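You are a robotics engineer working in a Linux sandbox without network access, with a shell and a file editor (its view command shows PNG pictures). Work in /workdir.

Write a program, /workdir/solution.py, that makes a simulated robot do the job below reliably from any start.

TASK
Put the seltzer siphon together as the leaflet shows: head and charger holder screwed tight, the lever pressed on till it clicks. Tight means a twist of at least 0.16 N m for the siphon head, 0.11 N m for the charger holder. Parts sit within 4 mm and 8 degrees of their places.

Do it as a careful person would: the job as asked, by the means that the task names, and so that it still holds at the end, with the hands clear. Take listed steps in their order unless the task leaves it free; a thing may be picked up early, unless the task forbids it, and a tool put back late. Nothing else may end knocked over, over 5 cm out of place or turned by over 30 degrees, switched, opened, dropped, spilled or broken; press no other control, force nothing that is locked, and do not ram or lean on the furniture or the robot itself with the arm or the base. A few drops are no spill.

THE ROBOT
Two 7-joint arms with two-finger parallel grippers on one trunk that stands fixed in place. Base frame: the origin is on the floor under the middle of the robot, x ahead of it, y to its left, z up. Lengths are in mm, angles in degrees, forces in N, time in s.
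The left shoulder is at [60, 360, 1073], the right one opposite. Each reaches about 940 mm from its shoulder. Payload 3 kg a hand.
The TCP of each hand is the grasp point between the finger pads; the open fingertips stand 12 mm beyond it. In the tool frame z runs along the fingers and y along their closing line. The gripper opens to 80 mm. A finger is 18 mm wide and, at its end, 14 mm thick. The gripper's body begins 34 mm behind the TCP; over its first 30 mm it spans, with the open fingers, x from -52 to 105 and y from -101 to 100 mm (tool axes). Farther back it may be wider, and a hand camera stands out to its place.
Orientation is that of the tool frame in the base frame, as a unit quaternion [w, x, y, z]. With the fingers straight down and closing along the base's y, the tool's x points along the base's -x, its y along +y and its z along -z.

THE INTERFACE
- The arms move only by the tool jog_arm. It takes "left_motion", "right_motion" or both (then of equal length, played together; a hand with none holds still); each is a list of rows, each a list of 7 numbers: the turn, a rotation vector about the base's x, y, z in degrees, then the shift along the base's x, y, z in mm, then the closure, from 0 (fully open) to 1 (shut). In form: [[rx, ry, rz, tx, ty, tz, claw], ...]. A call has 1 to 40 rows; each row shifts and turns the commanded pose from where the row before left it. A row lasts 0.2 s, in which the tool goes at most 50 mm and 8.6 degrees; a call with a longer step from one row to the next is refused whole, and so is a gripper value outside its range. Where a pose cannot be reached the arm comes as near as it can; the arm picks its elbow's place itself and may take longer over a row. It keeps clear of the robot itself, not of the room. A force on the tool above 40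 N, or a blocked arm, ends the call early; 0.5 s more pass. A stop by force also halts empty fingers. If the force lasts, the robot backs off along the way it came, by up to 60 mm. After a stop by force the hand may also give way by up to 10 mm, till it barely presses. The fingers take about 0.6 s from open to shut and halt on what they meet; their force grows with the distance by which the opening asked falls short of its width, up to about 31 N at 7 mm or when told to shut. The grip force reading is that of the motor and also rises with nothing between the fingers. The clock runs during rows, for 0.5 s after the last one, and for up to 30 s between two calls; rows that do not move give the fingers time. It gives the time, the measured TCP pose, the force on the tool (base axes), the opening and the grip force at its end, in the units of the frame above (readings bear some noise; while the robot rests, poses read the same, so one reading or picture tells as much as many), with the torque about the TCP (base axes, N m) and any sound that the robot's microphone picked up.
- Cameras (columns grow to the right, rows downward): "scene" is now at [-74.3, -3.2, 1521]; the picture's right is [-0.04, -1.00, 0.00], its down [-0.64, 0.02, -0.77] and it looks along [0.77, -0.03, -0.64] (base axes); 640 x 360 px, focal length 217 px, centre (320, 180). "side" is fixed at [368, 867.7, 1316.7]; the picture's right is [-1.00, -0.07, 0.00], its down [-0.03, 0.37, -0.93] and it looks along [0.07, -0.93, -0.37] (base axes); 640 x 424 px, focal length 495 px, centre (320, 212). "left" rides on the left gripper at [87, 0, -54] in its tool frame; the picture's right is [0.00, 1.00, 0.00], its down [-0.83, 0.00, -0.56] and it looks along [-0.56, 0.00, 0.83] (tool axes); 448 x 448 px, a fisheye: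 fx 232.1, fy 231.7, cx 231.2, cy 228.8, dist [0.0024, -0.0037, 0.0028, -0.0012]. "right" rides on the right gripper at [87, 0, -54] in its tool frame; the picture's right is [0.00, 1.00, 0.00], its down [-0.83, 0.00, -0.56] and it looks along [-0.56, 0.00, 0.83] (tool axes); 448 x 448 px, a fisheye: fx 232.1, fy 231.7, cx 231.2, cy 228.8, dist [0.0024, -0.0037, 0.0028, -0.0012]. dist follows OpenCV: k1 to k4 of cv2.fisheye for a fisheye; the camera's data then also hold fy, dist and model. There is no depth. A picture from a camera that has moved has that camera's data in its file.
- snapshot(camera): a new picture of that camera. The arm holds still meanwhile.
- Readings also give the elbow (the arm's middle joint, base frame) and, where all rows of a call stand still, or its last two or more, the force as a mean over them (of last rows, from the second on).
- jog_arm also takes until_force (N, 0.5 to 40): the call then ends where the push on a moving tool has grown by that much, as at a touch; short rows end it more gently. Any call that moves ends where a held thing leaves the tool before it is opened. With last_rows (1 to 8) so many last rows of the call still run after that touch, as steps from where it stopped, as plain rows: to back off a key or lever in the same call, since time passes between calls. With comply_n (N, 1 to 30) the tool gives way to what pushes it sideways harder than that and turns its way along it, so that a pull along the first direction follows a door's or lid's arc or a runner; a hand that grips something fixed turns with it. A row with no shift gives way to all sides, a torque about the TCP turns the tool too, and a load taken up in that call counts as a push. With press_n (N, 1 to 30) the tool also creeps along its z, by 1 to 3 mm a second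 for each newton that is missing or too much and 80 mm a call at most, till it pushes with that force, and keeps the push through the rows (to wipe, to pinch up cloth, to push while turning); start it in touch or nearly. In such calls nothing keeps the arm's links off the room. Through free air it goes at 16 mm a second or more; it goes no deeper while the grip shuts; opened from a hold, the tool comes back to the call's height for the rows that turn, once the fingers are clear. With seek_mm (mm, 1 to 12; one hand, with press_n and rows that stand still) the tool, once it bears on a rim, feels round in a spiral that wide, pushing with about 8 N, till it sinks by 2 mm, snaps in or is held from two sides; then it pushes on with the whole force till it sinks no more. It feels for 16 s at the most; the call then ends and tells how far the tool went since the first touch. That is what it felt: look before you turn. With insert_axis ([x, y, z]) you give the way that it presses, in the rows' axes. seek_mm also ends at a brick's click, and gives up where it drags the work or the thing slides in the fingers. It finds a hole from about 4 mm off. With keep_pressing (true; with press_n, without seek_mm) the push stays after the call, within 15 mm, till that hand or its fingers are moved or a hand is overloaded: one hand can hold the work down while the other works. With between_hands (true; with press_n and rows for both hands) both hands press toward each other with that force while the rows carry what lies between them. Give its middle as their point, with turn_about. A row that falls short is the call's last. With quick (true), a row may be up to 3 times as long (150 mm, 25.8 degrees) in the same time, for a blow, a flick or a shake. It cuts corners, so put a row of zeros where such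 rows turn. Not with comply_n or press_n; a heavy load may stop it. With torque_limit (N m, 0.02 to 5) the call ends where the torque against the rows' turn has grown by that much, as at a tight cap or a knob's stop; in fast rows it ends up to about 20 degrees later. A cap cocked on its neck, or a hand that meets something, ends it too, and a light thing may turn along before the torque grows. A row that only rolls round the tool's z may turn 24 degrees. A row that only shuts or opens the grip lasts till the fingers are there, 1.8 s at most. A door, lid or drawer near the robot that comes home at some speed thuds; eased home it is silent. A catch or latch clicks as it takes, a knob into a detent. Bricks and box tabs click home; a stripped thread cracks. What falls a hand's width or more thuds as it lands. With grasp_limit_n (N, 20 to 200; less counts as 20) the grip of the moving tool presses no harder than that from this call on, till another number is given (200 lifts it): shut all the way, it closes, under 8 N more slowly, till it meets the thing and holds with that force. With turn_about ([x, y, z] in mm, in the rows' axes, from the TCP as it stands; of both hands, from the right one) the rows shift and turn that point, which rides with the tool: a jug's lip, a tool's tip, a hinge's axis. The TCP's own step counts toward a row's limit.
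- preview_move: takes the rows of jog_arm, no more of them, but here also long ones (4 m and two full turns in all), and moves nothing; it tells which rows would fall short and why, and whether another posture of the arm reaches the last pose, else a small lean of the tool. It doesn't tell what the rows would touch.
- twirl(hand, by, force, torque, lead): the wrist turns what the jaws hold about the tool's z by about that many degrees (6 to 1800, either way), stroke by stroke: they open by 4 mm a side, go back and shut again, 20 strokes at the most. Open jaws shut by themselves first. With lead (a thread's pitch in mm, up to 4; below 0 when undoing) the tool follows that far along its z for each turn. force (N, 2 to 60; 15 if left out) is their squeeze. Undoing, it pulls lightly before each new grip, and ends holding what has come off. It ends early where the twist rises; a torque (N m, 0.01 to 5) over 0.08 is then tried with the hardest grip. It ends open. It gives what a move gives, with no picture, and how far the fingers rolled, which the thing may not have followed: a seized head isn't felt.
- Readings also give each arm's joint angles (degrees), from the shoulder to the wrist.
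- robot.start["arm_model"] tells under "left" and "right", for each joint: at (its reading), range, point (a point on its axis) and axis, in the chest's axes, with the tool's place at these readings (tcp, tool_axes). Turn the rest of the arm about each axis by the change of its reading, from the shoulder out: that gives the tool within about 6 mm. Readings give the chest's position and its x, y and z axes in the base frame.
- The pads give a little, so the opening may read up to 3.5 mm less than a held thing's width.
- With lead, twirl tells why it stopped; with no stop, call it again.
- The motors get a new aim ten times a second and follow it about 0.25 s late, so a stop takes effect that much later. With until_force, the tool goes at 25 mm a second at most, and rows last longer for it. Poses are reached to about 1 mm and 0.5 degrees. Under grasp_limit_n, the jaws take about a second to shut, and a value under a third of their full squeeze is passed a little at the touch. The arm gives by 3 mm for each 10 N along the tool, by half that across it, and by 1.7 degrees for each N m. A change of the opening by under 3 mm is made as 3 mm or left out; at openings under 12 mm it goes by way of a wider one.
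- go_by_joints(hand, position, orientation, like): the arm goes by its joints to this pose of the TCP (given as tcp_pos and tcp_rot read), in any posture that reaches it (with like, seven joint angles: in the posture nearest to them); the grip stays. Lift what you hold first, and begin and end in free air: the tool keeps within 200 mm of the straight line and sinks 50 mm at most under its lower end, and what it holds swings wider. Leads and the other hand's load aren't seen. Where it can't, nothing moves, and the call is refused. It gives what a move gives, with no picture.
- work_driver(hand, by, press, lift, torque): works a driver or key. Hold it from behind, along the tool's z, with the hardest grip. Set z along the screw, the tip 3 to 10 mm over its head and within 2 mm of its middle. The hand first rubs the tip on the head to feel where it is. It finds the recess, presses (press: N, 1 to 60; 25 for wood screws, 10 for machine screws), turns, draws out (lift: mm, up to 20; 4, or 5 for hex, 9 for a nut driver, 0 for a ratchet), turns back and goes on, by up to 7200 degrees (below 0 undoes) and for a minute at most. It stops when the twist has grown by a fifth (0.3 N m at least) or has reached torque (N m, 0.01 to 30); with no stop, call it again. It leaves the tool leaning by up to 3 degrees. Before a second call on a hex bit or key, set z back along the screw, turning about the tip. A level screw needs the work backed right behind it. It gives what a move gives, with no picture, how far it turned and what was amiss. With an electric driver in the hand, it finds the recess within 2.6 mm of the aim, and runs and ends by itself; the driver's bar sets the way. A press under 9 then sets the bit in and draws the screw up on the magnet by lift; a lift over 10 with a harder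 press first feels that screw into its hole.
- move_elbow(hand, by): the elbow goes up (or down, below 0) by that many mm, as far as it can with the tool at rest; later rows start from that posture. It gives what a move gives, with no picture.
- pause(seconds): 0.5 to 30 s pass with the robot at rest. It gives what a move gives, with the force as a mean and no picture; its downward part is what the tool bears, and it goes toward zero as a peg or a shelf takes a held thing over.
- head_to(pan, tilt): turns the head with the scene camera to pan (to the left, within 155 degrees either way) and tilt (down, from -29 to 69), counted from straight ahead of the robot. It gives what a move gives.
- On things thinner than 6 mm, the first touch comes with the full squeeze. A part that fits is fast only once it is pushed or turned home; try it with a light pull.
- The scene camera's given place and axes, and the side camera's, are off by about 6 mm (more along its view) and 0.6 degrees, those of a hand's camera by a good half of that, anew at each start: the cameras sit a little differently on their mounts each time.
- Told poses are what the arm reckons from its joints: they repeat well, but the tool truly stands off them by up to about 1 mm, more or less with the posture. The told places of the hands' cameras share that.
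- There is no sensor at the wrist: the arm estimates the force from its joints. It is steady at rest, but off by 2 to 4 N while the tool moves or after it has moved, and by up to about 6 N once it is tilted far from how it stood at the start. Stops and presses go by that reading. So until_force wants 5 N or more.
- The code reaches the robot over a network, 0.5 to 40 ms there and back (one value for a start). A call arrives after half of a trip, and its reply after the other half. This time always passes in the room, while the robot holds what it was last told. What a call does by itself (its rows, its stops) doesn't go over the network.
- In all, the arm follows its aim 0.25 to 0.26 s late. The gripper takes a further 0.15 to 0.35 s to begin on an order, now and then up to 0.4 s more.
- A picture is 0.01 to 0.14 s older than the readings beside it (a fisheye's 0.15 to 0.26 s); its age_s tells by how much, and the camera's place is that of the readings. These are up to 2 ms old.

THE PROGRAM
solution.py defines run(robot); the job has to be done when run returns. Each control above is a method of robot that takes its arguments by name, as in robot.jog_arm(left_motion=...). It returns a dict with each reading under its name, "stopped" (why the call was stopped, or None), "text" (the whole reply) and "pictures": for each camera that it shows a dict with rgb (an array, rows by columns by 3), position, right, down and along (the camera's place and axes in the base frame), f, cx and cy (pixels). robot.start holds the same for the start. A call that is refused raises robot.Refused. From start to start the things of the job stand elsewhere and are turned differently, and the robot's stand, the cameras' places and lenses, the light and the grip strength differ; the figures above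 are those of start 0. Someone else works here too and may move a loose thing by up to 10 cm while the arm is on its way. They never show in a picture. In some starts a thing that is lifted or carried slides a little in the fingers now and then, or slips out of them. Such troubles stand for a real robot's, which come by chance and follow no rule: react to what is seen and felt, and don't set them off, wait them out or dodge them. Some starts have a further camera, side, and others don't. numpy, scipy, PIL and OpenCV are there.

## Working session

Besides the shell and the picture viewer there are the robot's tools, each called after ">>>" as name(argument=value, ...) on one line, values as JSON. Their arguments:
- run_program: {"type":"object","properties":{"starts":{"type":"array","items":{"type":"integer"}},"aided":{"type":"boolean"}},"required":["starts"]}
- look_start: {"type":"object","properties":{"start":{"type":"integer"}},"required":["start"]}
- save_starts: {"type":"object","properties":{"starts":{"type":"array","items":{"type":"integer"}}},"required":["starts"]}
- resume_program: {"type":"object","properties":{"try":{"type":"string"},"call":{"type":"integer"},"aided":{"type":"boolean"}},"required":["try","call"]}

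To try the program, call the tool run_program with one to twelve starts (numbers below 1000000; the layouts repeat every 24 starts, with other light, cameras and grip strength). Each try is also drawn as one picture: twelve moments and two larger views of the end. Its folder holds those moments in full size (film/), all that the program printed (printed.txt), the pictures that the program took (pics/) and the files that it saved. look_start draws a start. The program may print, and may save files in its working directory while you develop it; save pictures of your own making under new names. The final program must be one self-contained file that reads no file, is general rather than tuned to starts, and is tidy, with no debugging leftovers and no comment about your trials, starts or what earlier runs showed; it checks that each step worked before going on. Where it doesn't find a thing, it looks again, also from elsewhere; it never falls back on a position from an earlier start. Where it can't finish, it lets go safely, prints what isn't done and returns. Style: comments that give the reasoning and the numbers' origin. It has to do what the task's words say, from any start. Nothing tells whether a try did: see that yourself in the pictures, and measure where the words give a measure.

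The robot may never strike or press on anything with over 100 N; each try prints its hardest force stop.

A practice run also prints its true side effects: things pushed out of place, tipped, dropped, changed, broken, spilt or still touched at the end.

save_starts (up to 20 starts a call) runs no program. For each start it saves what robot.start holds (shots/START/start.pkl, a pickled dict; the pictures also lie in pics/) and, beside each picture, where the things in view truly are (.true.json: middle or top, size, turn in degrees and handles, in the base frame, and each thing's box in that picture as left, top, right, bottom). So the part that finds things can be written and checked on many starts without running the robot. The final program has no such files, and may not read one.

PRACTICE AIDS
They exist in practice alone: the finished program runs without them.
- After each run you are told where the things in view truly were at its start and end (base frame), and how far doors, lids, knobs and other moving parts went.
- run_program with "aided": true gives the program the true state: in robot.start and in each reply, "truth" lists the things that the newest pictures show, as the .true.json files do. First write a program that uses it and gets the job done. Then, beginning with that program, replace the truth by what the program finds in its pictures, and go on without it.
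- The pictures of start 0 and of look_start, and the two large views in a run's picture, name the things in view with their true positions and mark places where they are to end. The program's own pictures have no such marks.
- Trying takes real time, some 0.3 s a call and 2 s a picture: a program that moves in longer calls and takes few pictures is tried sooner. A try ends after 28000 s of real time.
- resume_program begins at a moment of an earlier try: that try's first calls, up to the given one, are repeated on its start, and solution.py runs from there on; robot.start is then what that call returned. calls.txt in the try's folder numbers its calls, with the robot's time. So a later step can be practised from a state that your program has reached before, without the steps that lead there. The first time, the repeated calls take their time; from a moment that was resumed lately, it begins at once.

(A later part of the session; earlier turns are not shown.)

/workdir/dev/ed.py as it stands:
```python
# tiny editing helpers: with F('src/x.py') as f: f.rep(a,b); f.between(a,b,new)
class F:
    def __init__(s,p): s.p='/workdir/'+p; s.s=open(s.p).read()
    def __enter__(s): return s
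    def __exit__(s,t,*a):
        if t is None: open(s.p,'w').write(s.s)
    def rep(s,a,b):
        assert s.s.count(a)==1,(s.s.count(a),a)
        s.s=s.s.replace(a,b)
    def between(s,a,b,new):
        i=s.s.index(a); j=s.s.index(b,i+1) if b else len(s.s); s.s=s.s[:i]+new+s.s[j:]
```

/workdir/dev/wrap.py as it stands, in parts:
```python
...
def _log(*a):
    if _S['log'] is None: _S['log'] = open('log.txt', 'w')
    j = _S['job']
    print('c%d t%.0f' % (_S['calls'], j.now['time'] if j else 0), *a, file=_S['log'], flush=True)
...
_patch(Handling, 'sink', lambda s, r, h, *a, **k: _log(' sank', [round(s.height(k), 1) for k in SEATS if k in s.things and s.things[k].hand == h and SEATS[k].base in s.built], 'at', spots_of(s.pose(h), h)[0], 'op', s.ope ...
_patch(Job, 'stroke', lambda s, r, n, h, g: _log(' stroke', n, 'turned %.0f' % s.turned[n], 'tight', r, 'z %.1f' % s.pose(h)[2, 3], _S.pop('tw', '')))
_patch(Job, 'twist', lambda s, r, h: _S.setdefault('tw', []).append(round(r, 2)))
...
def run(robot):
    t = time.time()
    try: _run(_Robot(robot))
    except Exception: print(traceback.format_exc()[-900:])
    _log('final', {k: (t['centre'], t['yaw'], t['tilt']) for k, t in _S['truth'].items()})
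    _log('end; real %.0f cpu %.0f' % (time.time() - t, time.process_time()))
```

>>> run_program(starts=[9,10,11,13,14,15,16,17,18,19,20,21], aided=true)

```text
start 9: the program ran to its end; ended at 268 s after 154 calls; force stops 0; side effects: ss body is still touched; picture: runs/030_start9/film.png
truly, at the start (base frame, mm): siphon body middle [613.0, 20.0, 819.0], turned 87.0 degrees; neck sleeve middle [884.0, 193.0, 779.0], turned -100.0 degrees; red seal middle [685.0, 71.0, 752.0], turned -87.0 degrees; riser tube middle [875.0, 139.0, 825.0], turned -100.0 degrees; soda charger middle [735.0, -68.0, 762.0], turned -179.0 degrees; siphon head middle [765.0, -149.0, 762.0], turned 96.0 degrees; siphon lever middle [681.0, -40.0, 738.0], turned 75.0 degrees; charger holder middle [646.0, -170.0, 746.0], turned -37.0 degrees; drying peg middle [685.0, 71.0, 743.0], turned -87.0 degrees; gold-rimmed coupe middle [735.0, 355.0, 774.0], turned -90.0 degrees; gold-rimmed coupe middle [635.0, 450.0, 774.0], turned -90.0 degrees; gold-rimmed coupe middle [735.0, 450.0, 774.0], turned -90.0 degrees
truly, at the end (base frame, mm): siphon body middle [598.0, 160.0, 819.0], turned 176.0 degrees; neck sleeve middle [597.0, 160.0, 883.0], turned -56.0 degrees; red seal middle [597.0, 160.0, 915.0], turned -30.0 degrees; riser tube middle [598.0, 159.0, 846.0], turned 47.0 degrees; soda charger middle [735.0, -68.0, 762.0], turned -179.0 degrees; siphon head middle [610.0, 140.0, 933.0], turned -94.0 degrees; siphon lever middle [681.0, -40.0, 738.0], turned 75.0 degrees; charger holder middle [646.0, -170.0, 746.0], turned -37.0 degrees; drying peg middle [685.0, 71.0, 743.0], turned -87.0 degrees; gold-rimmed coupe middle [735.0, 355.0, 774.0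], turned -90.0 degrees; drying block middle [875.0, 139.0, 750.0], turned -100.0 degrees; gold-rimmed coupe middle [635.0, 450.0, 774.0], turned -90.0 degrees; gold-rimmed coupe middle [735.0, 450.0, 774.0], turned -90.0 degrees; gold-rimmed coupe middle [835.0, 450.0, 774.0], turned -90.0 degrees; gold-rimmed coupe middle [635.0, 545.0, 774.0], turned -90.0 degrees; gold-rimmed coupe middle [735.0, 545.0, 774.0], turned -90.0 degrees
truly, parts that move: light switch rocker turns from -7 (shut) to 7 (open) degrees: 7 at the start, 7 to 7 on the way, 7 at the end
Traceback (most recent call last):
  File "solution.py", line 1937, in run
    try: _run(_Robot(robot))
         ~~~~^^^^^^^^^^^^^^^
  File "solution.py", line 1850, in run
    while to_do and job.attempt(*STEPS[to_do[0]]):
                    ~~~~~~~~~~~^^^^^^^^^^^^^^^^^^
  File "solution.py", line 1816, in attempt
    step(self, name)
    ~~~~^^^^^^^^^^^^
  File "solution.py", line 1726, in screw
    if not any(self.stroke(name, OTHER[hold.hand]) for _ in range(7)):
           ~~~^^^^^^^^^^^^^^^^^^^^^^^^^^^^^^^^^^^^^^^^^^^^^^^^^^^^^^^
  File "solution.py", line 1726, in <genexpr>
    if not any(self.stroke(name, OTHER[hold.hand]) for _ in range(7)):
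               ~~~~~~~~~~~^^^^^^^^^^^^^^^^^^^^^^^^
  File "solution.py", line 1897, in g
    finally: after(self, r, *a, **kw)
             ~~~~~^^^^^^^^^^^^^^^^^^^
TypeError: <lambda>() missing 1 required positional argument: 'g'

start 10: the program ran to its end; ended at 266 s after 154 calls; force stops 0; side effects: ss body is still touched; picture: runs/030_start10/film.png
truly, at the start (base frame, mm): siphon body middle [792.0, -172.0, 819.0], turned -55.0 degrees; neck sleeve middle [897.0, 142.0, 779.0], turned -87.0 degrees; red seal middle [670.0, 16.0, 752.0], turned -50.0 degrees; riser tube middle [899.0, 87.0, 825.0], turned -87.0 degrees; soda charger middle [806.0, -94.0, 762.0], turned -158.0 degrees; siphon head middle [760.0, -408.0, 762.0], turned 163.0 degrees; siphon lever middle [747.0, -70.0, 738.0], turned -109.0 degrees; charger holder middle [655.0, -269.0, 746.0], turned -66.0 degrees; gold-rimmed coupe middle [785.0, 305.0, 774.0], turned -90.0 degrees; drying peg middle [670.0, 16.0, 743.0], turned -50.0 degrees; gold-rimmed coupe middle [685.0, 400.0, 774.0], turned -90.0 degrees
truly, at the end (base frame, mm): siphon body middle [645.0, 101.0, 819.0], turned 35.0 degrees; neck sleeve middle [644.0, 100.0, 882.0], turned -83.0 degrees; red seal middle [644.0, 101.0, 914.0], turned -130.0 degrees; riser tube middle [644.0, 100.0, 846.0], turned -80.0 degrees; soda charger middle [806.0, -94.0, 762.0], turned -158.0 degrees; siphon head middle [667.0, 109.0, 933.0], turned -14.0 degrees; siphon lever middle [747.0, -70.0, 738.0], turned -109.0 degrees; charger holder middle [655.0, -269.0, 746.0], turned -66.0 degrees; drying peg middle [670.0, 16.0, 743.0], turned -50.0 degrees; gold-rimmed coupe middle [785.0, 305.0,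 774.0], turned -90.0 degrees; drying block middle [899.0, 88.0, 750.0], turned -87.0 degrees; gold-rimmed coupe middle [685.0, 400.0, 774.0], turned -90.0 degrees; gold-rimmed coupe middle [785.0, 400.0, 774.0], turned -90.0 degrees; gold-rimmed coupe middle [885.0, 400.0, 774.0], turned -90.0 degrees; gold-rimmed coupe middle [685.0, 495.0, 774.0], turned -90.0 degrees; gold-rimmed coupe middle [785.0, 495.0, 774.0], turned -90.0 degrees
truly, parts that move: light switch rocker turns from -7 (shut) to 7 (open) degrees: 7 at the start, 7 to 7 on the way, 7 at the end
Traceback (most recent call last):
  File "solution.py", line 1937, in run
    try: _run(_Robot(robot))
         ~~~~^^^^^^^^^^^^^^^
  File "solution.py", line 1850, in run
    while to_do and job.attempt(*STEPS[to_do[0]]):
                    ~~~~~~~~~~~^^^^^^^^^^^^^^^^^^
  File "solution.py", line 1816, in attempt
    step(self, name)
    ~~~~^^^^^^^^^^^^
  File "solution.py", line 1726, in screw
    if not any(self.stroke(name, OTHER[hold.hand]) for _ in range(7)):
           ~~~^^^^^^^^^^^^^^^^^^^^^^^^^^^^^^^^^^^^^^^^^^^^^^^^^^^^^^^
  File "solution.py", line 1726, in <genexpr>
    if not any(self.stroke(name, OTHER[hold.hand]) for _ in range(7)):
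               ~~~~~~~~~~~^^^^^^^^^^^^^^^^^^^^^^^^
  File "solution.py", line 1897, in g
    finally: after(self, r, *a, **kw)
             ~~~~~^^^^^^^^^^^^^^^^^^^
TypeError: <lambda>() missing 1 required positional argument: 'g'

start 11: the program ran to its end; ended at 268 s after 160 calls; force stops 0; side effects: ss body is still touched; picture: runs/030_start11/film.png
truly, at the start (base frame, mm): siphon body middle [773.0, -188.0, 819.0], turned -16.0 degrees; neck sleeve middle [771.0, 63.0, 779.0], turned -87.0 degrees; red seal middle [631.0, -161.0, 752.0], turned -117.0 degrees; riser tube middle [774.0, 8.0, 825.0], turned -87.0 degrees; soda charger middle [830.0, -270.0, 762.0], turned -20.0 degrees; siphon head middle [708.0, -463.0, 762.0], turned -144.0 degrees; siphon lever middle [630.0, -330.0, 738.0], turned -164.0 degrees; charger holder middle [725.0, -305.0, 746.0], turned 148.0 degrees; drying peg middle [631.0, -161.0, 743.0], turned -117.0 degrees; drying block middle [774.0, 8.0, 750.0], turned -87.0 degrees; gold-rimmed coupe middle [735.0, 255.0, 774.0], turned -90.0 degrees
truly, at the end (base frame, mm): siphon body middle [638.0, -39.0, 819.0], turned 74.0 degrees; neck sleeve middle [638.0, -40.0, 883.0], turned -84.0 degrees; red seal middle [639.0, -39.0, 915.0], turned -167.0 degrees; riser tube middle [639.0, -38.0, 846.0], turned 93.0 degrees; soda charger middle [830.0, -270.0, 762.0], turned -20.0 degrees; siphon head middle [615.0, -45.0, 933.0], turned 158.0 degrees; siphon lever middle [630.0, -330.0, 738.0], turned -164.0 degrees; charger holder middle [725.0, -305.0, 746.0], turned 148.0 degrees; drying peg middle [631.0, -161.0, 743.0], turned -117.0 degrees; drying block middle [774.0, 8.0, 750.0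], turned -87.0 degrees; gold-rimmed coupe middle [735.0, 255.0, 774.0], turned -90.0 degrees; gold-rimmed coupe middle [635.0, 350.0, 774.0], turned -90.0 degrees; gold-rimmed coupe middle [735.0, 350.0, 774.0], turned -90.0 degrees; gold-rimmed coupe middle [835.0, 350.0, 774.0], turned -90.0 degrees
Traceback (most recent call last):
  File "solution.py", line 1937, in run
    try: _run(_Robot(robot))
         ~~~~^^^^^^^^^^^^^^^
  File "solution.py", line 1850, in run
    while to_do and job.attempt(*STEPS[to_do[0]]):
                    ~~~~~~~~~~~^^^^^^^^^^^^^^^^^^
  File "solution.py", line 1816, in attempt
    step(self, name)
    ~~~~^^^^^^^^^^^^
  File "solution.py", line 1726, in screw
    if not any(self.stroke(name, OTHER[hold.hand]) for _ in range(7)):
           ~~~^^^^^^^^^^^^^^^^^^^^^^^^^^^^^^^^^^^^^^^^^^^^^^^^^^^^^^^
  File "solution.py", line 1726, in <genexpr>
    if not any(self.stroke(name, OTHER[hold.hand]) for _ in range(7)):
               ~~~~~~~~~~~^^^^^^^^^^^^^^^^^^^^^^^^
  File "solution.py", line 1897, in g
    finally: after(self, r, *a, **kw)
             ~~~~~^^^^^^^^^^^^^^^^^^^
TypeError: <lambda>() missing 1 required positional argument: 'g'

start 13: the program ran to its end; ended at 275 s after 155 calls; force stops 0; side effects: ss body is still touched; picture: runs/030_start13/film.png
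truly, at the start (base frame, mm): siphon body middle [807.0, -131.0, 819.0], turned 164.0 degrees; neck sleeve middle [772.0, 200.0, 779.0], turned -89.0 degrees; red seal middle [596.0, -9.0, 752.0], turned -90.0 degrees; riser tube middle [773.0, 145.0, 825.0], turned -89.0 degrees; soda charger middle [707.0, 149.0, 762.0], turned 46.0 degrees; siphon head middle [641.0, -222.0, 762.0], turned 84.0 degrees; siphon lever middle [776.0, -19.0, 738.0], turned 143.0 degrees; charger holder middle [770.0, -231.0, 746.0], turned 134.0 degrees; gold-rimmed coupe middle [735.0, 355.0, 774.0], turned -90.0 degrees; gold-rimmed coupe middle [635.0, 450.0, 774.0], turned -90.0 degrees; gold-rimmed coupe middle [735.0, 450.0, 774.0], turned -90.0 degrees; drying peg middle [596.0, -9.0, 743.0], turned -90.0 degrees; drying block middle [773.0, 145.0, 750.0], turned -89.0 degrees
truly, at the end (base frame, mm): siphon body middle [619.0, -120.0, 819.0], turned 120.0 degrees; neck sleeve middle [618.0, -120.0, 883.0], turned 10.0 degrees; red seal middle [619.0, -122.0, 915.0], turned -52.0 degrees; riser tube middle [619.0, -122.0, 846.0], turned 25.0 degrees; soda charger middle [707.0, 149.0, 762.0], turned 46.0 degrees; siphon head middle [595.0, -123.0, 933.0], turned 151.0 degrees; siphon lever middle [776.0, -19.0, 738.0], turned 143.0 degrees; charger holder middle [770.0, -231.0, 746.0], turned 134.0 degrees; drying peg middle [596.0, -9.0, 743.0], turned -90.0 degrees; drying block middle [773.0, 145.0, 750.0], turned -89.0 degrees; leaflet middle [1009.0, -121.0, 863.0], turned -80.0 degrees
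Traceback (most recent call last):
  File "solution.py", line 1937, in run
    try: _run(_Robot(robot))
         ~~~~^^^^^^^^^^^^^^^
  File "solution.py", line 1850, in run
    while to_do and job.attempt(*STEPS[to_do[0]]):
                    ~~~~~~~~~~~^^^^^^^^^^^^^^^^^^
  File "solution.py", line 1816, in attempt
    step(self, name)
    ~~~~^^^^^^^^^^^^
  File "solution.py", line 1726, in screw
    if not any(self.stroke(name, OTHER[hold.hand]) for _ in range(7)):
           ~~~^^^^^^^^^^^^^^^^^^^^^^^^^^^^^^^^^^^^^^^^^^^^^^^^^^^^^^^
  File "solution.py", line 1726, in <genexpr>
    if not any(self.stroke(name, OTHER[hold.hand]) for _ in range(7)):
               ~~~~~~~~~~~^^^^^^^^^^^^^^^^^^^^^^^^
  File "solution.py", line 1897, in g
    finally: after(self, r, *a, **kw)
             ~~~~~^^^^^^^^^^^^^^^^^^^
TypeError: <lambda>() missing 1 required positional argument: 'g'

start 14: the program ran to its end; ended at 576 s after 289 calls; force stops 0; side effects: ss body on the floor; picture: runs/030_start14/film.png
truly, at the start (base frame, mm): siphon body middle [621.0, 118.0, 819.0], turned 99.0 degrees; neck sleeve middle [797.0, 295.0, 779.0], turned -76.0 degrees; red seal middle [778.0, 106.0, 752.0], turned -79.0 degrees; riser tube middle [811.0, 241.0, 825.0], turned -76.0 degrees; soda charger middle [815.0, 7.0, 762.0], turned 176.0 degrees; siphon head middle [798.0, -132.0, 762.0], turned -14.0 degrees; siphon lever middle [644.0, -54.0, 738.0], turned 97.0 degrees; charger holder middle [679.0, 36.0, 746.0], turned -29.0 degrees; gold-rimmed coupe middle [735.0, 455.0, 774.0], turned -90.0 degrees; gold-rimmed coupe middle [635.0, 550.0, 774.0], turned -90.0 degrees
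truly, at the end (base frame, mm): siphon body middle [1.0, -473.0, 31.0], turned -71.0 degrees; neck sleeve middle [797.0, 295.0, 779.0], turned -76.0 degrees; red seal middle [778.0, 106.0, 752.0], turned -79.0 degrees; riser tube middle [811.0, 241.0, 825.0], turned -76.0 degrees; soda charger middle [815.0, 7.0, 762.0], turned 176.0 degrees; siphon head middle [798.0, -132.0, 762.0], turned -14.0 degrees; siphon lever middle [644.0, -54.0, 738.0], turned 97.0 degrees; charger holder middle [679.0, 36.0, 746.0], turned -29.0 degrees; gold-rimmed coupe middle [635.0, 550.0, 774.0], turned -90.0 degrees; dark shelf ring middle [660.0, -500.0, 747.0], turned -90.0 degrees; gold-rimmed coupe middle [735.0, 455.0, 774.0], turned -90.0 degrees; shelf rest middle [660.0, -500.0, 736.0], turned -90.0 degrees; gold-rimmed coupe middle [735.0, 550.0, 774.0], turned -90.0 degrees; gold-rimmed coupe middle [635.0, 645.0, 774.0], turned -90.0 degrees
bottle: the left hand didn't arrive: stopped in row 4 (left hand): the held thing left the tool; the commanded pose is now the measured one
bottle: the bottle is nowhere to be seen
bottle: the bottle is nowhere to be seen
bottle: the bottle is nowhere to be seen
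bottle: the bottle is nowhere to be seen
Not done: stand the body in the clear; put the sleeve in; lay the seal on; push the riser tube in; set the head on; screw the head tight; press the lever on; put the charger in; set the holder on; screw the holder tight; see that all sits in its place

start 15: the program ran to its end; ended at 413 s after 225 calls; force stops 0; side effects: ss riser on the floor; picture: runs/030_start15/film.png
truly, at the start (base frame, mm): siphon body middle [609.0, 29.0, 819.0], turned 158.0 degrees; neck sleeve middle [829.0, 265.0, 779.0], turned -110.0 degrees; red seal middle [688.0, 117.0, 752.0], turned -123.0 degrees; riser tube middle [810.0, 213.0, 825.0], turned -110.0 degrees; soda charger middle [741.0, -27.0, 762.0], turned 37.0 degrees; siphon head middle [666.0, -334.0, 762.0], turned 151.0 degrees; siphon lever middle [626.0, -126.0, 738.0], turned 175.0 degrees; charger holder middle [827.0, 41.0, 746.0], turned 137.0 degrees; drying peg middle [688.0, 117.0, 743.0], turned -123.0 degrees; gold-rimmed coupe middle [735.0, 455.0, 774.0], turned -90.0 degrees; drying block middle [810.0, 213.0, 750.0], turned -110.0 degrees; gold-rimmed coupe middle [635.0, 550.0, 774.0], turned -90.0 degrees
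truly, at the end (base frame, mm): siphon body middle [618.0, -2.0, 819.0], turned -113.0 degrees; neck sleeve middle [618.0, -2.0, 882.0], turned -81.0 degrees; red seal middle [617.0, -2.0, 914.0], turned -170.0 degrees; riser tube middle [246.0, 46.0, 9.0], turned -172.0 degrees; soda charger middle [741.0, -27.0, 762.0], turned 37.0 degrees; siphon head middle [666.0, -334.0, 762.0], turned 151.0 degrees; siphon lever middle [626.0, -126.0, 738.0], turned 175.0 degrees; charger holder middle [827.0, 41.0, 746.0], turned 137.0 degrees; gold-rimmed coupe middle [635.0, 550.0, 774.0], turned -90.0 degrees; dark shelf ring middle [660.0, -500.0, 747.0], turned -90.0 degrees; gold-rimmed coupe middle [735.0, 455.0, 774.0], turned -90.0 degrees; shelf rest middle [660.0, -500.0, 736.0], turned -90.0 degrees; gold-rimmed coupe middle [735.0, 550.0, 774.0], turned -90.0 degrees; gold-rimmed coupe middle [635.0, 645.0, 774.0], turned -90.0 degrees
tube: the left hand didn't arrive: stopped in row 15 (left hand): the held thing left the tool; the commanded pose is now the measured one
tube: the fingers didn't close on the tube as they should
tube: the fingers didn't close on the tube as they should
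tube: the fingers didn't close on the tube as they should
tube: the fingers didn't close on the tube as they should
Not done: push the riser tube in; set the head on; screw the head tight; press the lever on; put the charger in; set the holder on; screw the holder tight; see that all sits in its place

start 16: the program ran to its end; ended at 255 s after 157 calls; force stops 0; side effects: ss body is still touched; picture: runs/030_start16/film.png
truly, at the start (base frame, mm): siphon body middle [781.0, -70.0, 819.0], turned 165.0 degrees; neck sleeve middle [796.0, 212.0, 779.0], turned -79.0 degrees; red seal middle [678.0, 146.0, 752.0], turned -96.0 degrees; riser tube middle [807.0, 158.0, 825.0], turned -79.0 degrees; soda charger middle [581.0, 73.0, 762.0], turned -16.0 degrees; siphon head middle [660.0, -35.0, 762.0], turned 110.0 degrees; siphon lever middle [648.0, -269.0, 738.0], turned -58.0 degrees; charger holder middle [875.0, -104.0, 746.0], turned -174.0 degrees; drying peg middle [678.0, 146.0, 743.0], turned -96.0 degrees; gold-rimmed coupe middle [735.0, 405.0, 774.0], turned -90.0 degrees
truly, at the end (base frame, mm): siphon body middle [715.0, 40.0, 819.0], turned -106.0 degrees; neck sleeve middle [715.0, 40.0, 883.0], turned -72.0 degrees; red seal middle [716.0, 40.0, 915.0], turned -58.0 degrees; riser tube middle [715.0, 40.0, 846.0], turned -127.0 degrees; soda charger middle [581.0, 73.0, 762.0], turned -16.0 degrees; siphon head middle [719.0, 17.0, 933.0], turned -116.0 degrees; siphon lever middle [648.0, -269.0, 738.0], turned -58.0 degrees; charger holder middle [875.0, -104.0, 746.0], turned -174.0 degrees; drying peg middle [678.0, 146.0, 743.0], turned -96.0 degrees; drying block middle [807.0, 158.0, 750.0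], turned -79.0 degrees; leaflet middle [1054.0, -112.0, 863.0], turned -89.0 degrees; gold-rimmed coupe middle [735.0, 405.0, 774.0], turned -90.0 degrees
Traceback (most recent call last):
  File "solution.py", line 1937, in run
    try: _run(_Robot(robot))
         ~~~~^^^^^^^^^^^^^^^
  File "solution.py", line 1850, in run
    while to_do and job.attempt(*STEPS[to_do[0]]):
                    ~~~~~~~~~~~^^^^^^^^^^^^^^^^^^
  File "solution.py", line 1816, in attempt
    step(self, name)
    ~~~~^^^^^^^^^^^^
  File "solution.py", line 1726, in screw
    if not any(self.stroke(name, OTHER[hold.hand]) for _ in range(7)):
           ~~~^^^^^^^^^^^^^^^^^^^^^^^^^^^^^^^^^^^^^^^^^^^^^^^^^^^^^^^
  File "solution.py", line 1726, in <genexpr>
    if not any(self.stroke(name, OTHER[hold.hand]) for _ in range(7)):
               ~~~~~~~~~~~^^^^^^^^^^^^^^^^^^^^^^^^
  File "solution.py", line 1897, in g
    finally: after(self, r, *a, **kw)
             ~~~~~^^^^^^^^^^^^^^^^^^^
TypeError: <lambda>() missing 1 required positional argument: 'g'

start 17: the program ran to its end; ended at 270 s after 153 calls; force stops 0; side effects: ss body is still touched; picture: runs/030_start17/film.png
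truly, at the start (base frame, mm): siphon body middle [721.0, -7.0, 819.0], turned -86.0 degrees; neck sleeve middle [825.0, -32.0, 779.0], turned -87.0 degrees; red seal middle [672.0, -161.0, 752.0], turned -73.0 degrees; riser tube middle [828.0, -87.0, 825.0], turned -87.0 degrees; soda charger middle [806.0, 62.0, 762.0], turned 103.0 degrees; siphon head middle [800.0, -602.0, 762.0], turned -127.0 degrees; siphon lever middle [766.0, -170.0, 738.0], turned -83.0 degrees; charger holder middle [752.0, -266.0, 746.0], turned -102.0 degrees; gold-rimmed coupe middle [735.0, 155.0, 774.0], turned -90.0 degrees; gold-rimmed coupe middle [635.0, 250.0, 774.0], turned -90.0 degrees; gold-rimmed coupe middle [735.0, 250.0, 774.0], turned -90.0 degrees; gold-rimmed coupe middle [635.0, 345.0, 774.0], turned -90.0 degrees; gold-rimmed coupe middle [735.0, 345.0, 774.0], turned -90.0 degrees; gold-rimmed coupe middle [835.0, 250.0, 774.0], turned -90.0 degrees; gold-rimmed coupe middle [835.0, 345.0, 774.0], turned -90.0 degrees; drying peg middle [672.0, -161.0, 743.0], turned -73.0 degrees
truly, at the end (base frame, mm): siphon body middle [618.0, -60.0, 819.0], turned -41.0 degrees; neck sleeve middle [618.0, -60.0, 883.0], turned -92.0 degrees; riser tube middle [619.0, -61.0, 846.0], turned -94.0 degrees; siphon head middle [642.0, -58.0, 933.0], turned -30.0 degrees; siphon lever middle [766.0, -170.0, 738.0], turned -83.0 degrees; charger holder middle [752.0, -266.0, 746.0], turned -102.0 degrees; drying peg middle [672.0, -160.0, 743.0], turned -73.0 degrees; drying block middle [828.0, -87.0, 750.0], turned -87.0 degrees; gold-rimmed coupe middle [735.0, 155.0, 774.0], turned -90.0 degrees; gold-rimmed coupe middle [635.0, 250.0, 774.0], turned -90.0 degrees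; gold-rimmed coupe middle [735.0, 250.0, 774.0], turned -90.0 degrees; gold-rimmed coupe middle [835.0, 250.0, 774.0], turned -90.0 degrees; gold-rimmed coupe middle [635.0, 345.0, 774.0], turned -90.0 degrees; gold-rimmed coupe middle [735.0, 345.0, 774.0], turned -90.0 degrees
Traceback (most recent call last):
  File "solution.py", line 1937, in run
    try: _run(_Robot(robot))
         ~~~~^^^^^^^^^^^^^^^
  File "solution.py", line 1850, in run
    while to_do and job.attempt(*STEPS[to_do[0]]):
                    ~~~~~~~~~~~^^^^^^^^^^^^^^^^^^
  File "solution.py", line 1816, in attempt
    step(self, name)
    ~~~~^^^^^^^^^^^^
  File "solution.py", line 1726, in screw
    if not any(self.stroke(name, OTHER[hold.hand]) for _ in range(7)):
           ~~~^^^^^^^^^^^^^^^^^^^^^^^^^^^^^^^^^^^^^^^^^^^^^^^^^^^^^^^
  File "solution.py", line 1726, in <genexpr>
    if not any(self.stroke(name, OTHER[hold.hand]) for _ in range(7)):
               ~~~~~~~~~~~^^^^^^^^^^^^^^^^^^^^^^^^
  File "solution.py", line 1897, in g
    finally: after(self, r, *a, **kw)
             ~~~~~^^^^^^^^^^^^^^^^^^^
TypeError: <lambda>() missing 1 required positional argument: 'g'

start 18: the program ran to its end; ended at 356 s after 238 calls; force stops 0; side effects: ss body is still touched; picture: runs/030_start18/film.png
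truly, at the start (base frame, mm): siphon body middle [658.0, 66.0, 819.0], turned 74.0 degrees; neck sleeve middle [812.0, 189.0, 779.0], turned -80.0 degrees; red seal middle [739.0, 145.0, 752.0], turned -104.0 degrees; riser tube middle [822.0, 135.0, 825.0], turned -80.0 degrees; soda charger middle [775.0, 16.0, 762.0], turned -93.0 degrees; siphon head middle [697.0, -265.0, 762.0], turned 176.0 degrees; siphon lever middle [730.0, -132.0, 738.0], turned -171.0 degrees; charger holder middle [809.0, -61.0, 746.0], turned 70.0 degrees
truly, at the end (base frame, mm): siphon body middle [596.0, 39.0, 819.0], turned 164.0 degrees; neck sleeve middle [596.0, 39.0, 882.0], turned -86.0 degrees; red seal middle [598.0, 39.0, 915.0], turned -129.0 degrees; riser tube middle [597.0, 39.0, 846.0], turned 34.0 degrees; soda charger middle [775.0, 16.0, 762.0], turned -93.0 degrees; siphon head middle [606.0, 18.0, 933.0], turned -101.0 degrees; siphon lever middle [730.0, -132.0, 738.0], turned -171.0 degrees; charger holder middle [809.0, -61.0, 746.0], turned 70.0 degrees; drying peg middle [738.0, 145.0, 743.0], turned -104.0 degrees; drying block middle [824.0, 136.0, 750.0], turned -81.0 degrees; leaflet middle [1033.0, 17.0, 863.0], turned -91.0 degrees; gold-rimmed coupe middle [735.0, 455.0, 774.0], turned -90.0 degrees
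sleeve: the fingers didn't close on the sleeve as they should
Traceback (most recent call last):
  File "solution.py", line 1937, in run
    try: _run(_Robot(robot))
         ~~~~^^^^^^^^^^^^^^^
  File "solution.py", line 1850, in run
    while to_do and job.attempt(*STEPS[to_do[0]]):
                    ~~~~~~~~~~~^^^^^^^^^^^^^^^^^^
  File "solution.py", line 1816, in attempt
    step(self, name)
    ~~~~^^^^^^^^^^^^
  File "solution.py", line 1726, in screw
    if not any(self.stroke(name, OTHER[hold.hand]) for _ in range(7)):
           ~~~^^^^^^^^^^^^^^^^^^^^^^^^^^^^^^^^^^^^^^^^^^^^^^^^^^^^^^^
  File "solution.py", line 1726, in <genexpr>
    if not any(self.stroke(name, OTHER[hold.hand]) for _ in range(7)):
               ~~~~~~~~~~~^^^^^^^^^^^^^^^^^^^^^^^^
  File "solution.py", line 1897, in g
    finally: after(self, r, *a, **kw)
             ~~~~~^^^^^^^^^^^^^^^^^^^
TypeError: <lambda>() missing 1 required positional argument: 'g'

start 19: the program ran to its end; ended at 276 s after 165 calls; force stops 0; side effects: ss body is still touched; picture: runs/030_start19/film.png
truly, at the start (base frame, mm): siphon body middle [766.0, -73.0, 819.0], turned -71.0 degrees; neck sleeve middle [825.0, 164.0, 779.0], turned -95.0 degrees; red seal middle [683.0, 36.0, 752.0], turned -65.0 degrees; riser tube middle [821.0, 109.0, 825.0], turned -95.0 degrees; soda charger middle [756.0, 0.0, 762.0], turned -44.0 degrees; siphon head middle [783.0, -221.0, 762.0], turned -50.0 degrees; siphon lever middle [586.0, -20.0, 738.0], turned -65.0 degrees; charger holder middle [877.0, -224.0, 746.0], turned -104.0 degrees; drying peg middle [683.0, 36.0, 743.0], turned -65.0 degrees; drying block middle [820.0, 109.0, 750.0], turned -95.0 degrees; gold-rimmed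 coupe middle [735.0, 455.0, 774.0], turned -90.0 degrees; dark shelf ring middle [660.0, -500.0, 747.0], turned -90.0 degrees; shelf rest middle [660.0, -500.0, 736.0], turned -90.0 degrees
truly, at the end (base frame, mm): siphon body middle [597.0, 139.0, 819.0], turned 19.0 degrees; neck sleeve middle [598.0, 139.0, 882.0], turned -58.0 degrees; red seal middle [598.0, 140.0, 914.0], turned -23.0 degrees; riser tube middle [598.0, 139.0, 846.0], turned 80.0 degrees; soda charger middle [756.0, 0.0, 762.0], turned -44.0 degrees; siphon head middle [575.0, 130.0, 933.0], turned 166.0 degrees; siphon lever middle [586.0, -20.0, 738.0], turned -65.0 degrees; drying peg middle [683.0, 36.0, 743.0], turned -65.0 degrees; drying block middle [820.0, 109.0, 750.0], turned -95.0 degrees; gold-rimmed coupe middle [735.0, 455.0, 774.0], turned -90.0 degrees; leaflet middle [1004.0, 109.0, 863.0], turned -99.0 degrees; gold-rimmed coupe middle [635.0, 550.0, 774.0], turned -90.0 degrees; gold-rimmed coupe middle [735.0, 550.0, 774.0], turned -90.0 degrees
Traceback (most recent call last):
  File "solution.py", line 1937, in run
    try: _run(_Robot(robot))
         ~~~~^^^^^^^^^^^^^^^
  File "solution.py", line 1850, in run
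    while to_do and job.attempt(*STEPS[to_do[0]]):
                    ~~~~~~~~~~~^^^^^^^^^^^^^^^^^^
  File "solution.py", line 1816, in attempt
    step(self, name)
    ~~~~^^^^^^^^^^^^
  File "solution.py", line 1726, in screw
    if not any(self.stroke(name, OTHER[hold.hand]) for _ in range(7)):
           ~~~^^^^^^^^^^^^^^^^^^^^^^^^^^^^^^^^^^^^^^^^^^^^^^^^^^^^^^^
  File "solution.py", line 1726, in <genexpr>
    if not any(self.stroke(name, OTHER[hold.hand]) for _ in range(7)):
               ~~~~~~~~~~~^^^^^^^^^^^^^^^^^^^^^^^^
  File "solution.py", line 1897, in g
    finally: after(self, r, *a, **kw)
             ~~~~~^^^^^^^^^^^^^^^^^^^
TypeError: <lambda>() missing 1 required positional argument: 'g'

start 20: the program ran to its end; ended at 264 s after 154 calls; force stops 0; side effects: ss body is still touched; picture: runs/030_start20/film.png
truly, at the start (base frame, mm): siphon body middle [655.0, 142.0, 819.0], turned 11.0 degrees; neck sleeve middle [811.0, 208.0, 779.0], turned -89.0 degrees; red seal middle [652.0, -35.0, 752.0], turned -119.0 degrees; riser tube middle [812.0, 153.0, 825.0], turned -89.0 degrees; soda charger middle [737.0, -158.0, 762.0], turned -101.0 degrees; siphon head middle [808.0, -130.0, 762.0], turned 91.0 degrees; siphon lever middle [746.0, -367.0, 738.0], turned -90.0 degrees; charger holder middle [840.0, -378.0, 746.0], turned -142.0 degrees; gold-rimmed coupe middle [735.0, 355.0, 774.0], turned -90.0 degrees; gold-rimmed coupe middle [635.0, 450.0, 774.0], turned -90.0 degrees; drying block middle [812.0, 153.0, 750.0], turned -89.0 degrees; drying peg middle [652.0, -35.0, 743.0], turned -119.0 degrees; gold-rimmed coupe middle [735.0, 450.0, 774.0], turned -90.0 degrees
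truly, at the end (base frame, mm): siphon body middle [599.0, 81.0, 819.0], turned 56.0 degrees; neck sleeve middle [599.0, 81.0, 882.0], turned -13.0 degrees; red seal middle [600.0, 80.0, 914.0], turned -73.0 degrees; riser tube middle [601.0, 81.0, 846.0], turned 168.0 degrees; soda charger middle [737.0, -158.0, 762.0], turned -101.0 degrees; siphon head middle [608.0, 59.0, 933.0], turned -104.0 degrees; siphon lever middle [746.0, -367.0, 738.0], turned -90.0 degrees; charger holder middle [840.0, -378.0, 746.0], turned -142.0 degrees; drying peg middle [652.0, -35.0, 743.0], turned -119.0 degrees; drying block middle [812.0, 153.0, 750.0], turned -89.0 degrees; gold-rimmed coupe middle [735.0, 355.0, 774.0], turned -90.0 degrees; gold-rimmed coupe middle [635.0, 450.0, 774.0], turned -90.0 degrees; gold-rimmed coupe middle [735.0, 450.0, 774.0], turned -90.0 degrees; gold-rimmed coupe middle [835.0, 450.0, 774.0], turned -90.0 degrees
Traceback (most recent call last):
  File "solution.py", line 1937, in run
    try: _run(_Robot(robot))
         ~~~~^^^^^^^^^^^^^^^
  File "solution.py", line 1850, in run
    while to_do and job.attempt(*STEPS[to_do[0]]):
                    ~~~~~~~~~~~^^^^^^^^^^^^^^^^^^
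  File "solution.py", line 1816, in attempt
    step(self, name)
    ~~~~^^^^^^^^^^^^
  File "solution.py", line 1726, in screw
    if not any(self.stroke(name, OTHER[hold.hand]) for _ in range(7)):
           ~~~^^^^^^^^^^^^^^^^^^^^^^^^^^^^^^^^^^^^^^^^^^^^^^^^^^^^^^^
  File "solution.py", line 1726, in <genexpr>
    if not any(self.stroke(name, OTHER[hold.hand]) for _ in range(7)):
               ~~~~~~~~~~~^^^^^^^^^^^^^^^^^^^^^^^^
  File "solution.py", line 1897, in g
    finally: after(self, r, *a, **kw)
             ~~~~~^^^^^^^^^^^^^^^^^^^
TypeError: <lambda>() missing 1 required positional argument: 'g'

start 21: the program ran to its end; ended at 276 s after 158 calls; force stops 0; side effects: ss body is still touched; picture: runs/030_start21/film.png
truly, at the start (base frame, mm): siphon body middle [742.0, -104.0, 819.0], turned -11.0 degrees; neck sleeve middle [766.0, 318.0, 779.0], turned -90.0 degrees; red seal middle [692.0, 141.0, 752.0], turned -107.0 degrees; riser tube middle [766.0, 262.0, 825.0], turned -90.0 degrees; soda charger middle [628.0, -56.0, 762.0], turned -16.0 degrees; siphon head middle [655.0, 38.0, 762.0], turned -125.0 degrees; siphon lever middle [822.0, 54.0, 738.0], turned 28.0 degrees; charger holder middle [798.0, -213.0, 746.0], turned 145.0 degrees; drying peg middle [692.0, 141.0, 743.0], turned -107.0 degrees; dark shelf ring middle [660.0, -500.0, 747.0], turned -90.0 degrees; drying block middle [766.0, 263.0, 750.0], turned -90.0 degrees; shelf rest middle [660.0, -500.0, 736.0], turned -90.0 degrees
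truly, at the end (base frame, mm): siphon body middle [718.0, -60.0, 819.0], turned 79.0 degrees; neck sleeve middle [718.0, -60.0, 883.0], turned 19.0 degrees; red seal middle [719.0, -60.0, 915.0], turned -51.0 degrees; riser tube middle [720.0, -60.0, 846.0], turned -144.0 degrees; soda charger middle [628.0, -56.0, 762.0], turned -16.0 degrees; siphon head middle [705.0, -40.0, 933.0], turned 88.0 degrees; siphon lever middle [822.0, 54.0, 738.0], turned 28.0 degrees; charger holder middle [798.0, -213.0, 746.0], turned 145.0 degrees; drying peg middle [692.0, 141.0, 743.0], turned -107.0 degrees; drying block middle [766.0, 263.0, 750.0], turned -90.0 degrees; leaflet middle [1044.0, 48.0, 863.0], turned -89.0 degrees
Traceback (most recent call last):
  File "solution.py", line 1937, in run
    try: _run(_Robot(robot))
         ~~~~^^^^^^^^^^^^^^^
  File "solution.py", line 1850, in run
    while to_do and job.attempt(*STEPS[to_do[0]]):
                    ~~~~~~~~~~~^^^^^^^^^^^^^^^^^^
  File "solution.py", line 1816, in attempt
    step(self, name)
    ~~~~^^^^^^^^^^^^
  File "solution.py", line 1726, in screw
    if not any(self.stroke(name, OTHER[hold.hand]) for _ in range(7)):
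           ~~~^^^^^^^^^^^^^^^^^^^^^^^^^^^^^^^^^^^^^^^^^^^^^^^^^^^^^^^
  File "solution.py", line 1726, in <genexpr>
    if not any(self.stroke(name, OTHER[hold.hand]) for _ in range(7)):
               ~~~~~~~~~~~^^^^^^^^^^^^^^^^^^^^^^^^
  File "solution.py", line 1897, in g
    finally: after(self, r, *a, **kw)
             ~~~~~^^^^^^^^^^^^^^^^^^^
TypeError: <lambda>() missing 1 required positional argument: 'g'
```

```bash
cd /workdir/dev; sed -i "s/lambda s, r, n, h, g: _log(' stroke'/lambda s, r, n, h, *a: _log(' stroke'/" wrap.py; python3 - <<'E'
from ed import F
with F('dev/wrap.py') as f:
    f.rep("        finally: after(self, r, *a, **kw)\n","        finally:\n            try: after(self, r, *a, **kw)\n            except Exception as e: _log('LOGERR', k, repr(e)[:80])\n")
    f.rep("traceback.format_exc()[-900:])","'CRASH', traceback.format_exc()[-150:]); _log(traceback.format_exc())")
E
python3 sum.py 030 2>&1 | cut -c1-330; head -8 ../runs/030_start14/log.txt | cut -c1-220;  grep -E "^(3[0-6]) " ../runs/030_start14/reads.txt | sed -E 's/left_joint.*//' | cut -c1-260; grep -n "take tube" -A8 ../runs/030_start15/log.txt | cut -c1-250
```

```text
start9 |bot:r v |sle:l slid(k14 -2 -4 -1 -1 -0 0) v7.4 |sea:r v1.7 |tub:l v-3.7 |hea:r v7.2 <c154 (most recent call last):> t268 real 355 cpu 24
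start10 |bot:r v |sle:l v10.9 |sea:r v3.3 |tub:l v0.8 |hea:r v6.9 <c154 (most recent call last):> t266 real 366 cpu 22
start11 |bot:r v |sle:l v9.1 |sea:r v1.9 |tub:r v-1.4 insp(tub [ 3.   1.2 -1.2] t1 0.83) |hea:r v7.1 <c160 (most recent call last):> t268 real 365 cpu 24
start13 |bot:r v |sle:l v10.4 |sea:l v1.2 |tub:l v1.6 insp(tub [ 2.5 -2.5 -0.4] t1 0.84) |hea:r v7.0 <c155 (most recent call last):> t275 real 369 cpu 25
start14 |bot:l !c31(l stopped in row 4 (left hand): the held thing left the tool; the commanded pose is now the measured one F [0.0, -2.9, 0.1]) <c31 the left hand didn't arrive: stopped in row 4 (left hand): the held thing left the tool; the commanded pose is now the measured one> !c32(l None thud, thud F [-0.8, -1.4, 0.1]) MIS
start15 |bot:r v |sle:l v8.5 |sea:l v1.5 |tub:l !c94(l stopped in row 15 (left hand): the held thing left the tool; the commanded pose is now the measured one thud F [-0.4, -1.5, 1.1]) <c94 the left hand didn't arrive: stopped in row 15 (left hand): the held thing left the tool; the commanded pose is now the measured one> !c95(l
start16 |bot:r v |sle:l v8.0 |sea:l v0.8 |tub:l v-0.9 |hea:r v8.0 <c157 (most recent call last):> t255 real 349 cpu 22
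start17 |bot:l v |sle:l v7.6 |sea:r v2.7 |tub:r v0.3 |hea:r v6.5 <c153 (most recent call last):> t270 real 392 cpu 23
start18 |bot:r v conf(k12 sleeve 0.48) |sle:l <c45 the fingers didn't close on the sleeve as they should> conf(k22 sleeve 0.52) |sle:l slid(k23 4 2 1 0 -1 -1) v3.9 insp(sle [-2.3  0.6 -2.1] t0 0.81) |sea:l slid(k32 6 -1 -4 0 -0 2) v-2.3 insp(sea [ 1.3 -1.2 -2.1] t0 0.78) conf(k36 tube 0.52) conf(k37 tube 0.51) |tub:l slid(k38 -1
start19 |bot:r v |sle:l v8.8 |sea:r v1.9 conf(k22 tube 0.45) |tub:l v-1.9 insp(tub [ 2.3 -1.7 -0.6] t2 0.74) |hea:r v18.6 v6.9 <c165 (most recent call last):> t276 real 385 cpu 25
start20 |bot:l v |sle:l v10.0 |sea:r v1.8 |tub:l v-0.7 insp(tub [ 2.1 -0.7 -0.2] t1 0.83) |hea:r v7.0 <c154 (most recent call last):> t264 real 368 cpu 25
start21 |bot:r v |sle:l v9.3 |sea:l v0.6 |tub:l v-0.5 insp(tub [ 2.5 -0.1  0.1] t0 0.75) |hea:l v7.1 <c158 (most recent call last):> t276 real 391 cpu 26
c23 t42 survey k8 missing [] edge 538.0 strangers 14676 bottle err[ 0.1  1.6 -0.2]; rack@[811.4 242.5 730. ]; seal err[0.4 0.7 0.5]; peg@[777.9 107.  730. ]; tube err[ 1.1  1.8 -0.2]; sleeve err[1.3 1.1 0.5]; head err[ 0
c25 t60  confirm k9 l bottle err[ 0.8  1.7 -0.2] [0.84]
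c29 t65 take bottle left cost 22.3 at [622.4 119.4 899.6 -81.8  -0.1   0.4] op 34.9 26.7
c31 t66    ! l stopped in row 4 (left hand): the held thing left the tool; the commanded pose is now the measured one  F [0.0, -2.9, 0.1] 
c31 t68 PRINT bottle: the left hand didn't arrive: stopped in row 4 (left hand): the held thing left the tool; the commanded pose is now the measured one
c32 t68    ! l None thud, thud F [-0.8, -1.4, 0.1] 
c98 t198 survey k33 missing ['bottle'] edge 538.0 strangers 14348 bottle err[573.3 521.5 787.8] lean 0.0/90; rack@[811.2 242.3 730. ]; seal err[0.1 0.9 0.5]; peg@[778.1 107.2 730. ]; tube err[ 0.7  0.9 -0.2]; sleeve err[
c98 t198 PRINT bottle: the bottle is nowhere to be seen
30 jog_arm time 66.3 left_tcp_pos [621.1, 119.3, 916.3] left_tcp_rot [-0.003, 0.655, 0.756, 0.002] left_contact_force [-0.1, -1.6, 1.0] left_moment [0.15, -0.06, -0.21] left_opening 34.6 left_grip_force 27.4 
31 jog_arm time 67.6 left_tcp_pos [575.7, 50.7, 916.5] left_tcp_rot [-0.002, 0.565, 0.825, 0.0] left_contact_force [0.0, -2.9, 0.1] left_moment [0.38, 0.17, 0.02] left_opening 0.0 left_grip_force 20.3 
32 jog_arm time 69.1 left_tcp_pos [577.2, 50.7, 917.4] left_tcp_rot [-0.001, 0.566, 0.824, 0.002] left_contact_force [-0.8, -1.4, 0.1] left_mean force [-0.12, -0.92, 0.17] left_moment [0.16, -0.11, 0.14] left_opening 20.0 left_grip_force 0.2 
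33 jog_arm time 70.7 left_tcp_pos [576.7, 50.8, 962.5] left_tcp_rot [0.0, 0.566, 0.824, 0.001] left_contact_force [0.1, -1.8, 0.1] left_moment [0.16, 0.07, -0.27] left_opening 20.0 left_grip_force 0.1 
34 jog_arm time 73.3 left_tcp_pos [499.2, 400.3, 1090.8] left_tcp_rot [0.003, 0.001, 1.0, 0.0] left_contact_force [0.8, -1.5, 2.0] left_moment [0.31, -0.01, 0.0] left_opening 20.0 left_grip_force 0.0 
35 jog_arm time 75.1 left_tcp_pos [499.9, 399.7, 1090.4] left_tcp_rot [-0.002, 0.001, 1.0, 0.0] left_contact_force [1.3, -1.3, 0.2] left_mean force [0.96, -0.87, 0.39] left_moment [0.08, 0.17, 0.09] left_opening 79.9 left_grip_force 0.1 
36 jog_arm time 78.2 left_tcp_pos [688.9, 149.7, 1050.6] left_tcp_rot [0.003, -0.609, 0.793, 0.001] left_contact_force [0.1, -0.2, 0.5] left_mean force [0.71, -0.69, 0.69] left_moment [-0.24, 0.19, -0.08] left_opening 79.9 left_grip_force 0.2 
27:c92 t166 take tube left cost 0.1 at [ 807.8  213.1  912.7 -185.4   -0.1    0.5] op 11.2 34.6
28-c94 t167    ! l stopped in row 15 (left hand): the held thing left the tool; the commanded pose is now the measured one thud F [-0.4, -1.5, 1.1] 
29-c94 t171 PRINT tube: the left hand didn't arrive: stopped in row 15 (left hand): the held thing left the tool; the commanded pose is now the measured one
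30-c95 t171    ! l None thud, thud, thud F [0.2, -0.4, -0.5] 
31-c119 t218 survey k30 missing [] edge 538.0 strangers 15529 bottle err[-1.8  2.1 -0.2]; rack@[809.7 213.9 730. ]; seal err[-1.4  1.9  0.5]; peg@[687.7 117.3 730. ]; sleeve err[-1.8  2.1  0.5]; head err[-0.3 -0.6 -1. ] dyaw 1.2; holder err[-0.5  1.2
32-c121 t224  confirm k31 r tube err[ 707.5 -497.1  809.8] lean 0.0/87 [0.38]
33-c124 t228  confirm k32 r tube err[ 709.9 -494.3  809.8] lean 0.0/87 [0.34]
34:c126 t230 take tube right cost 3.4 at [ 952.5 -447.8  909.6   -6.3    0.4  -35.1] op 0.0 26.3
35-c126 t230 PRINT tube: the fingers didn't close on the tube as they should
36-c150 t277 survey k40 missing [] edge 538.0 strangers 15642 bottle err[-1.7  2.1 -0.2]; rack@[809.8 213.9 730. ]; seal err[-1.2  1.9  0.5]; peg@[687.7 117.3 730. ]; sleeve err[-1.7  2.1  0.5]; head err[-0.1 -0.5 -1. ] dyaw 1.1; holder err[-0.3  1.2
37-c152 t282  confirm k41 r tube err[ 708.8 -497.3  809.8] lean 0.0/87 [0.4]
38-c155 t285  confirm k42 r tube err[ 712.1 -494.5  809.8] lean 0.0/87 [0.35]
39:c157 t288 take tube right cost 3.4 at [ 954.4 -448.5  909.3   -5.6   -0.5  -34.9] op 0.0 26.1
40-c157 t288 PRINT tube: the fingers didn't close on the tube as they should
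41-c182 t335 survey k50 missing [] edge 538.0 strangers 15437 bottle err[-1.7  2.1 -0.2]; rack@[809.8 214.  730. ]; seal err[-1.2  1.9  0.5]; peg@[687.7 117.3 730. ]; sleeve err[-1.7  2.1  0.5]; head err[-0.3 -0.4 -1. ] dyaw 0.9; holder err[-0.2  1.2
42-c184 t340  confirm k51 r tube err[ 707.8 -497.6  809.8] lean 0.0/87 [0.37]
43-c187 t343  confirm k52 r tube err[ 712.1 -495.2  809.8] lean 0.0/87 [0.35]
44:c189 t346 take tube right cost 3.4 at [ 954.3 -449.3  910.1   -6.     0.2  -35.1] op 0.0 26.9
45-c189 t346 PRINT tube: the fingers didn't close on the tube as they should
46-c215 t396 survey k60 missing [] edge 538.0 strangers 15592 bottle err[-1.8  1.9 -0.2]; rack@[809.7 213.7 730. ]; seal err[-1.3  1.7  0.5]; peg@[687.7 117.3 730. ]; sleeve err[-1.8  1.9  0.5]; head err[-0.3 -0.6 -1. ] dyaw 1.0; holder err[-0.4  0.9
47-c217 t401  confirm k61 r tube err[ 707.7 -497.2  809.8] lean 0.0/87 [0.4]
48-c220 t404  confirm k62 r tube err[ 711.8 -494.9  809.8] lean 0.0/87 [0.34]
49:c222 t406 take tube right cost 3.4 at [ 953.1 -448.4  909.6   -6.    -0.1  -35. ] op 0.0 26.8
50-c222 t406 PRINT tube: the fingers didn't close on the tube as they should
51-c225 t413 PRINT Not done: push the riser tube in; set the head on; screw the head tight; press the lever on; put the charger in; set the holder on; screw the holder tight; see that all sits in its place
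52-c225 t413 final {'bottle': ([618.0, -2.0, 819.0], -113.0, 0), 'sleeve': ([618.0, -2.0, 882.0], -81.0, 0), 'seal': ([617.0, -2.0, 914.0], -170.0, 0), 'tube': ([246.0, 46.0, 9.0], -172.0, 87), 'charger': ([741.0, -27.0, 762.0], 37.0, 0), 'head': ([6
53-c225 t413 end; real 401 cpu 34
```

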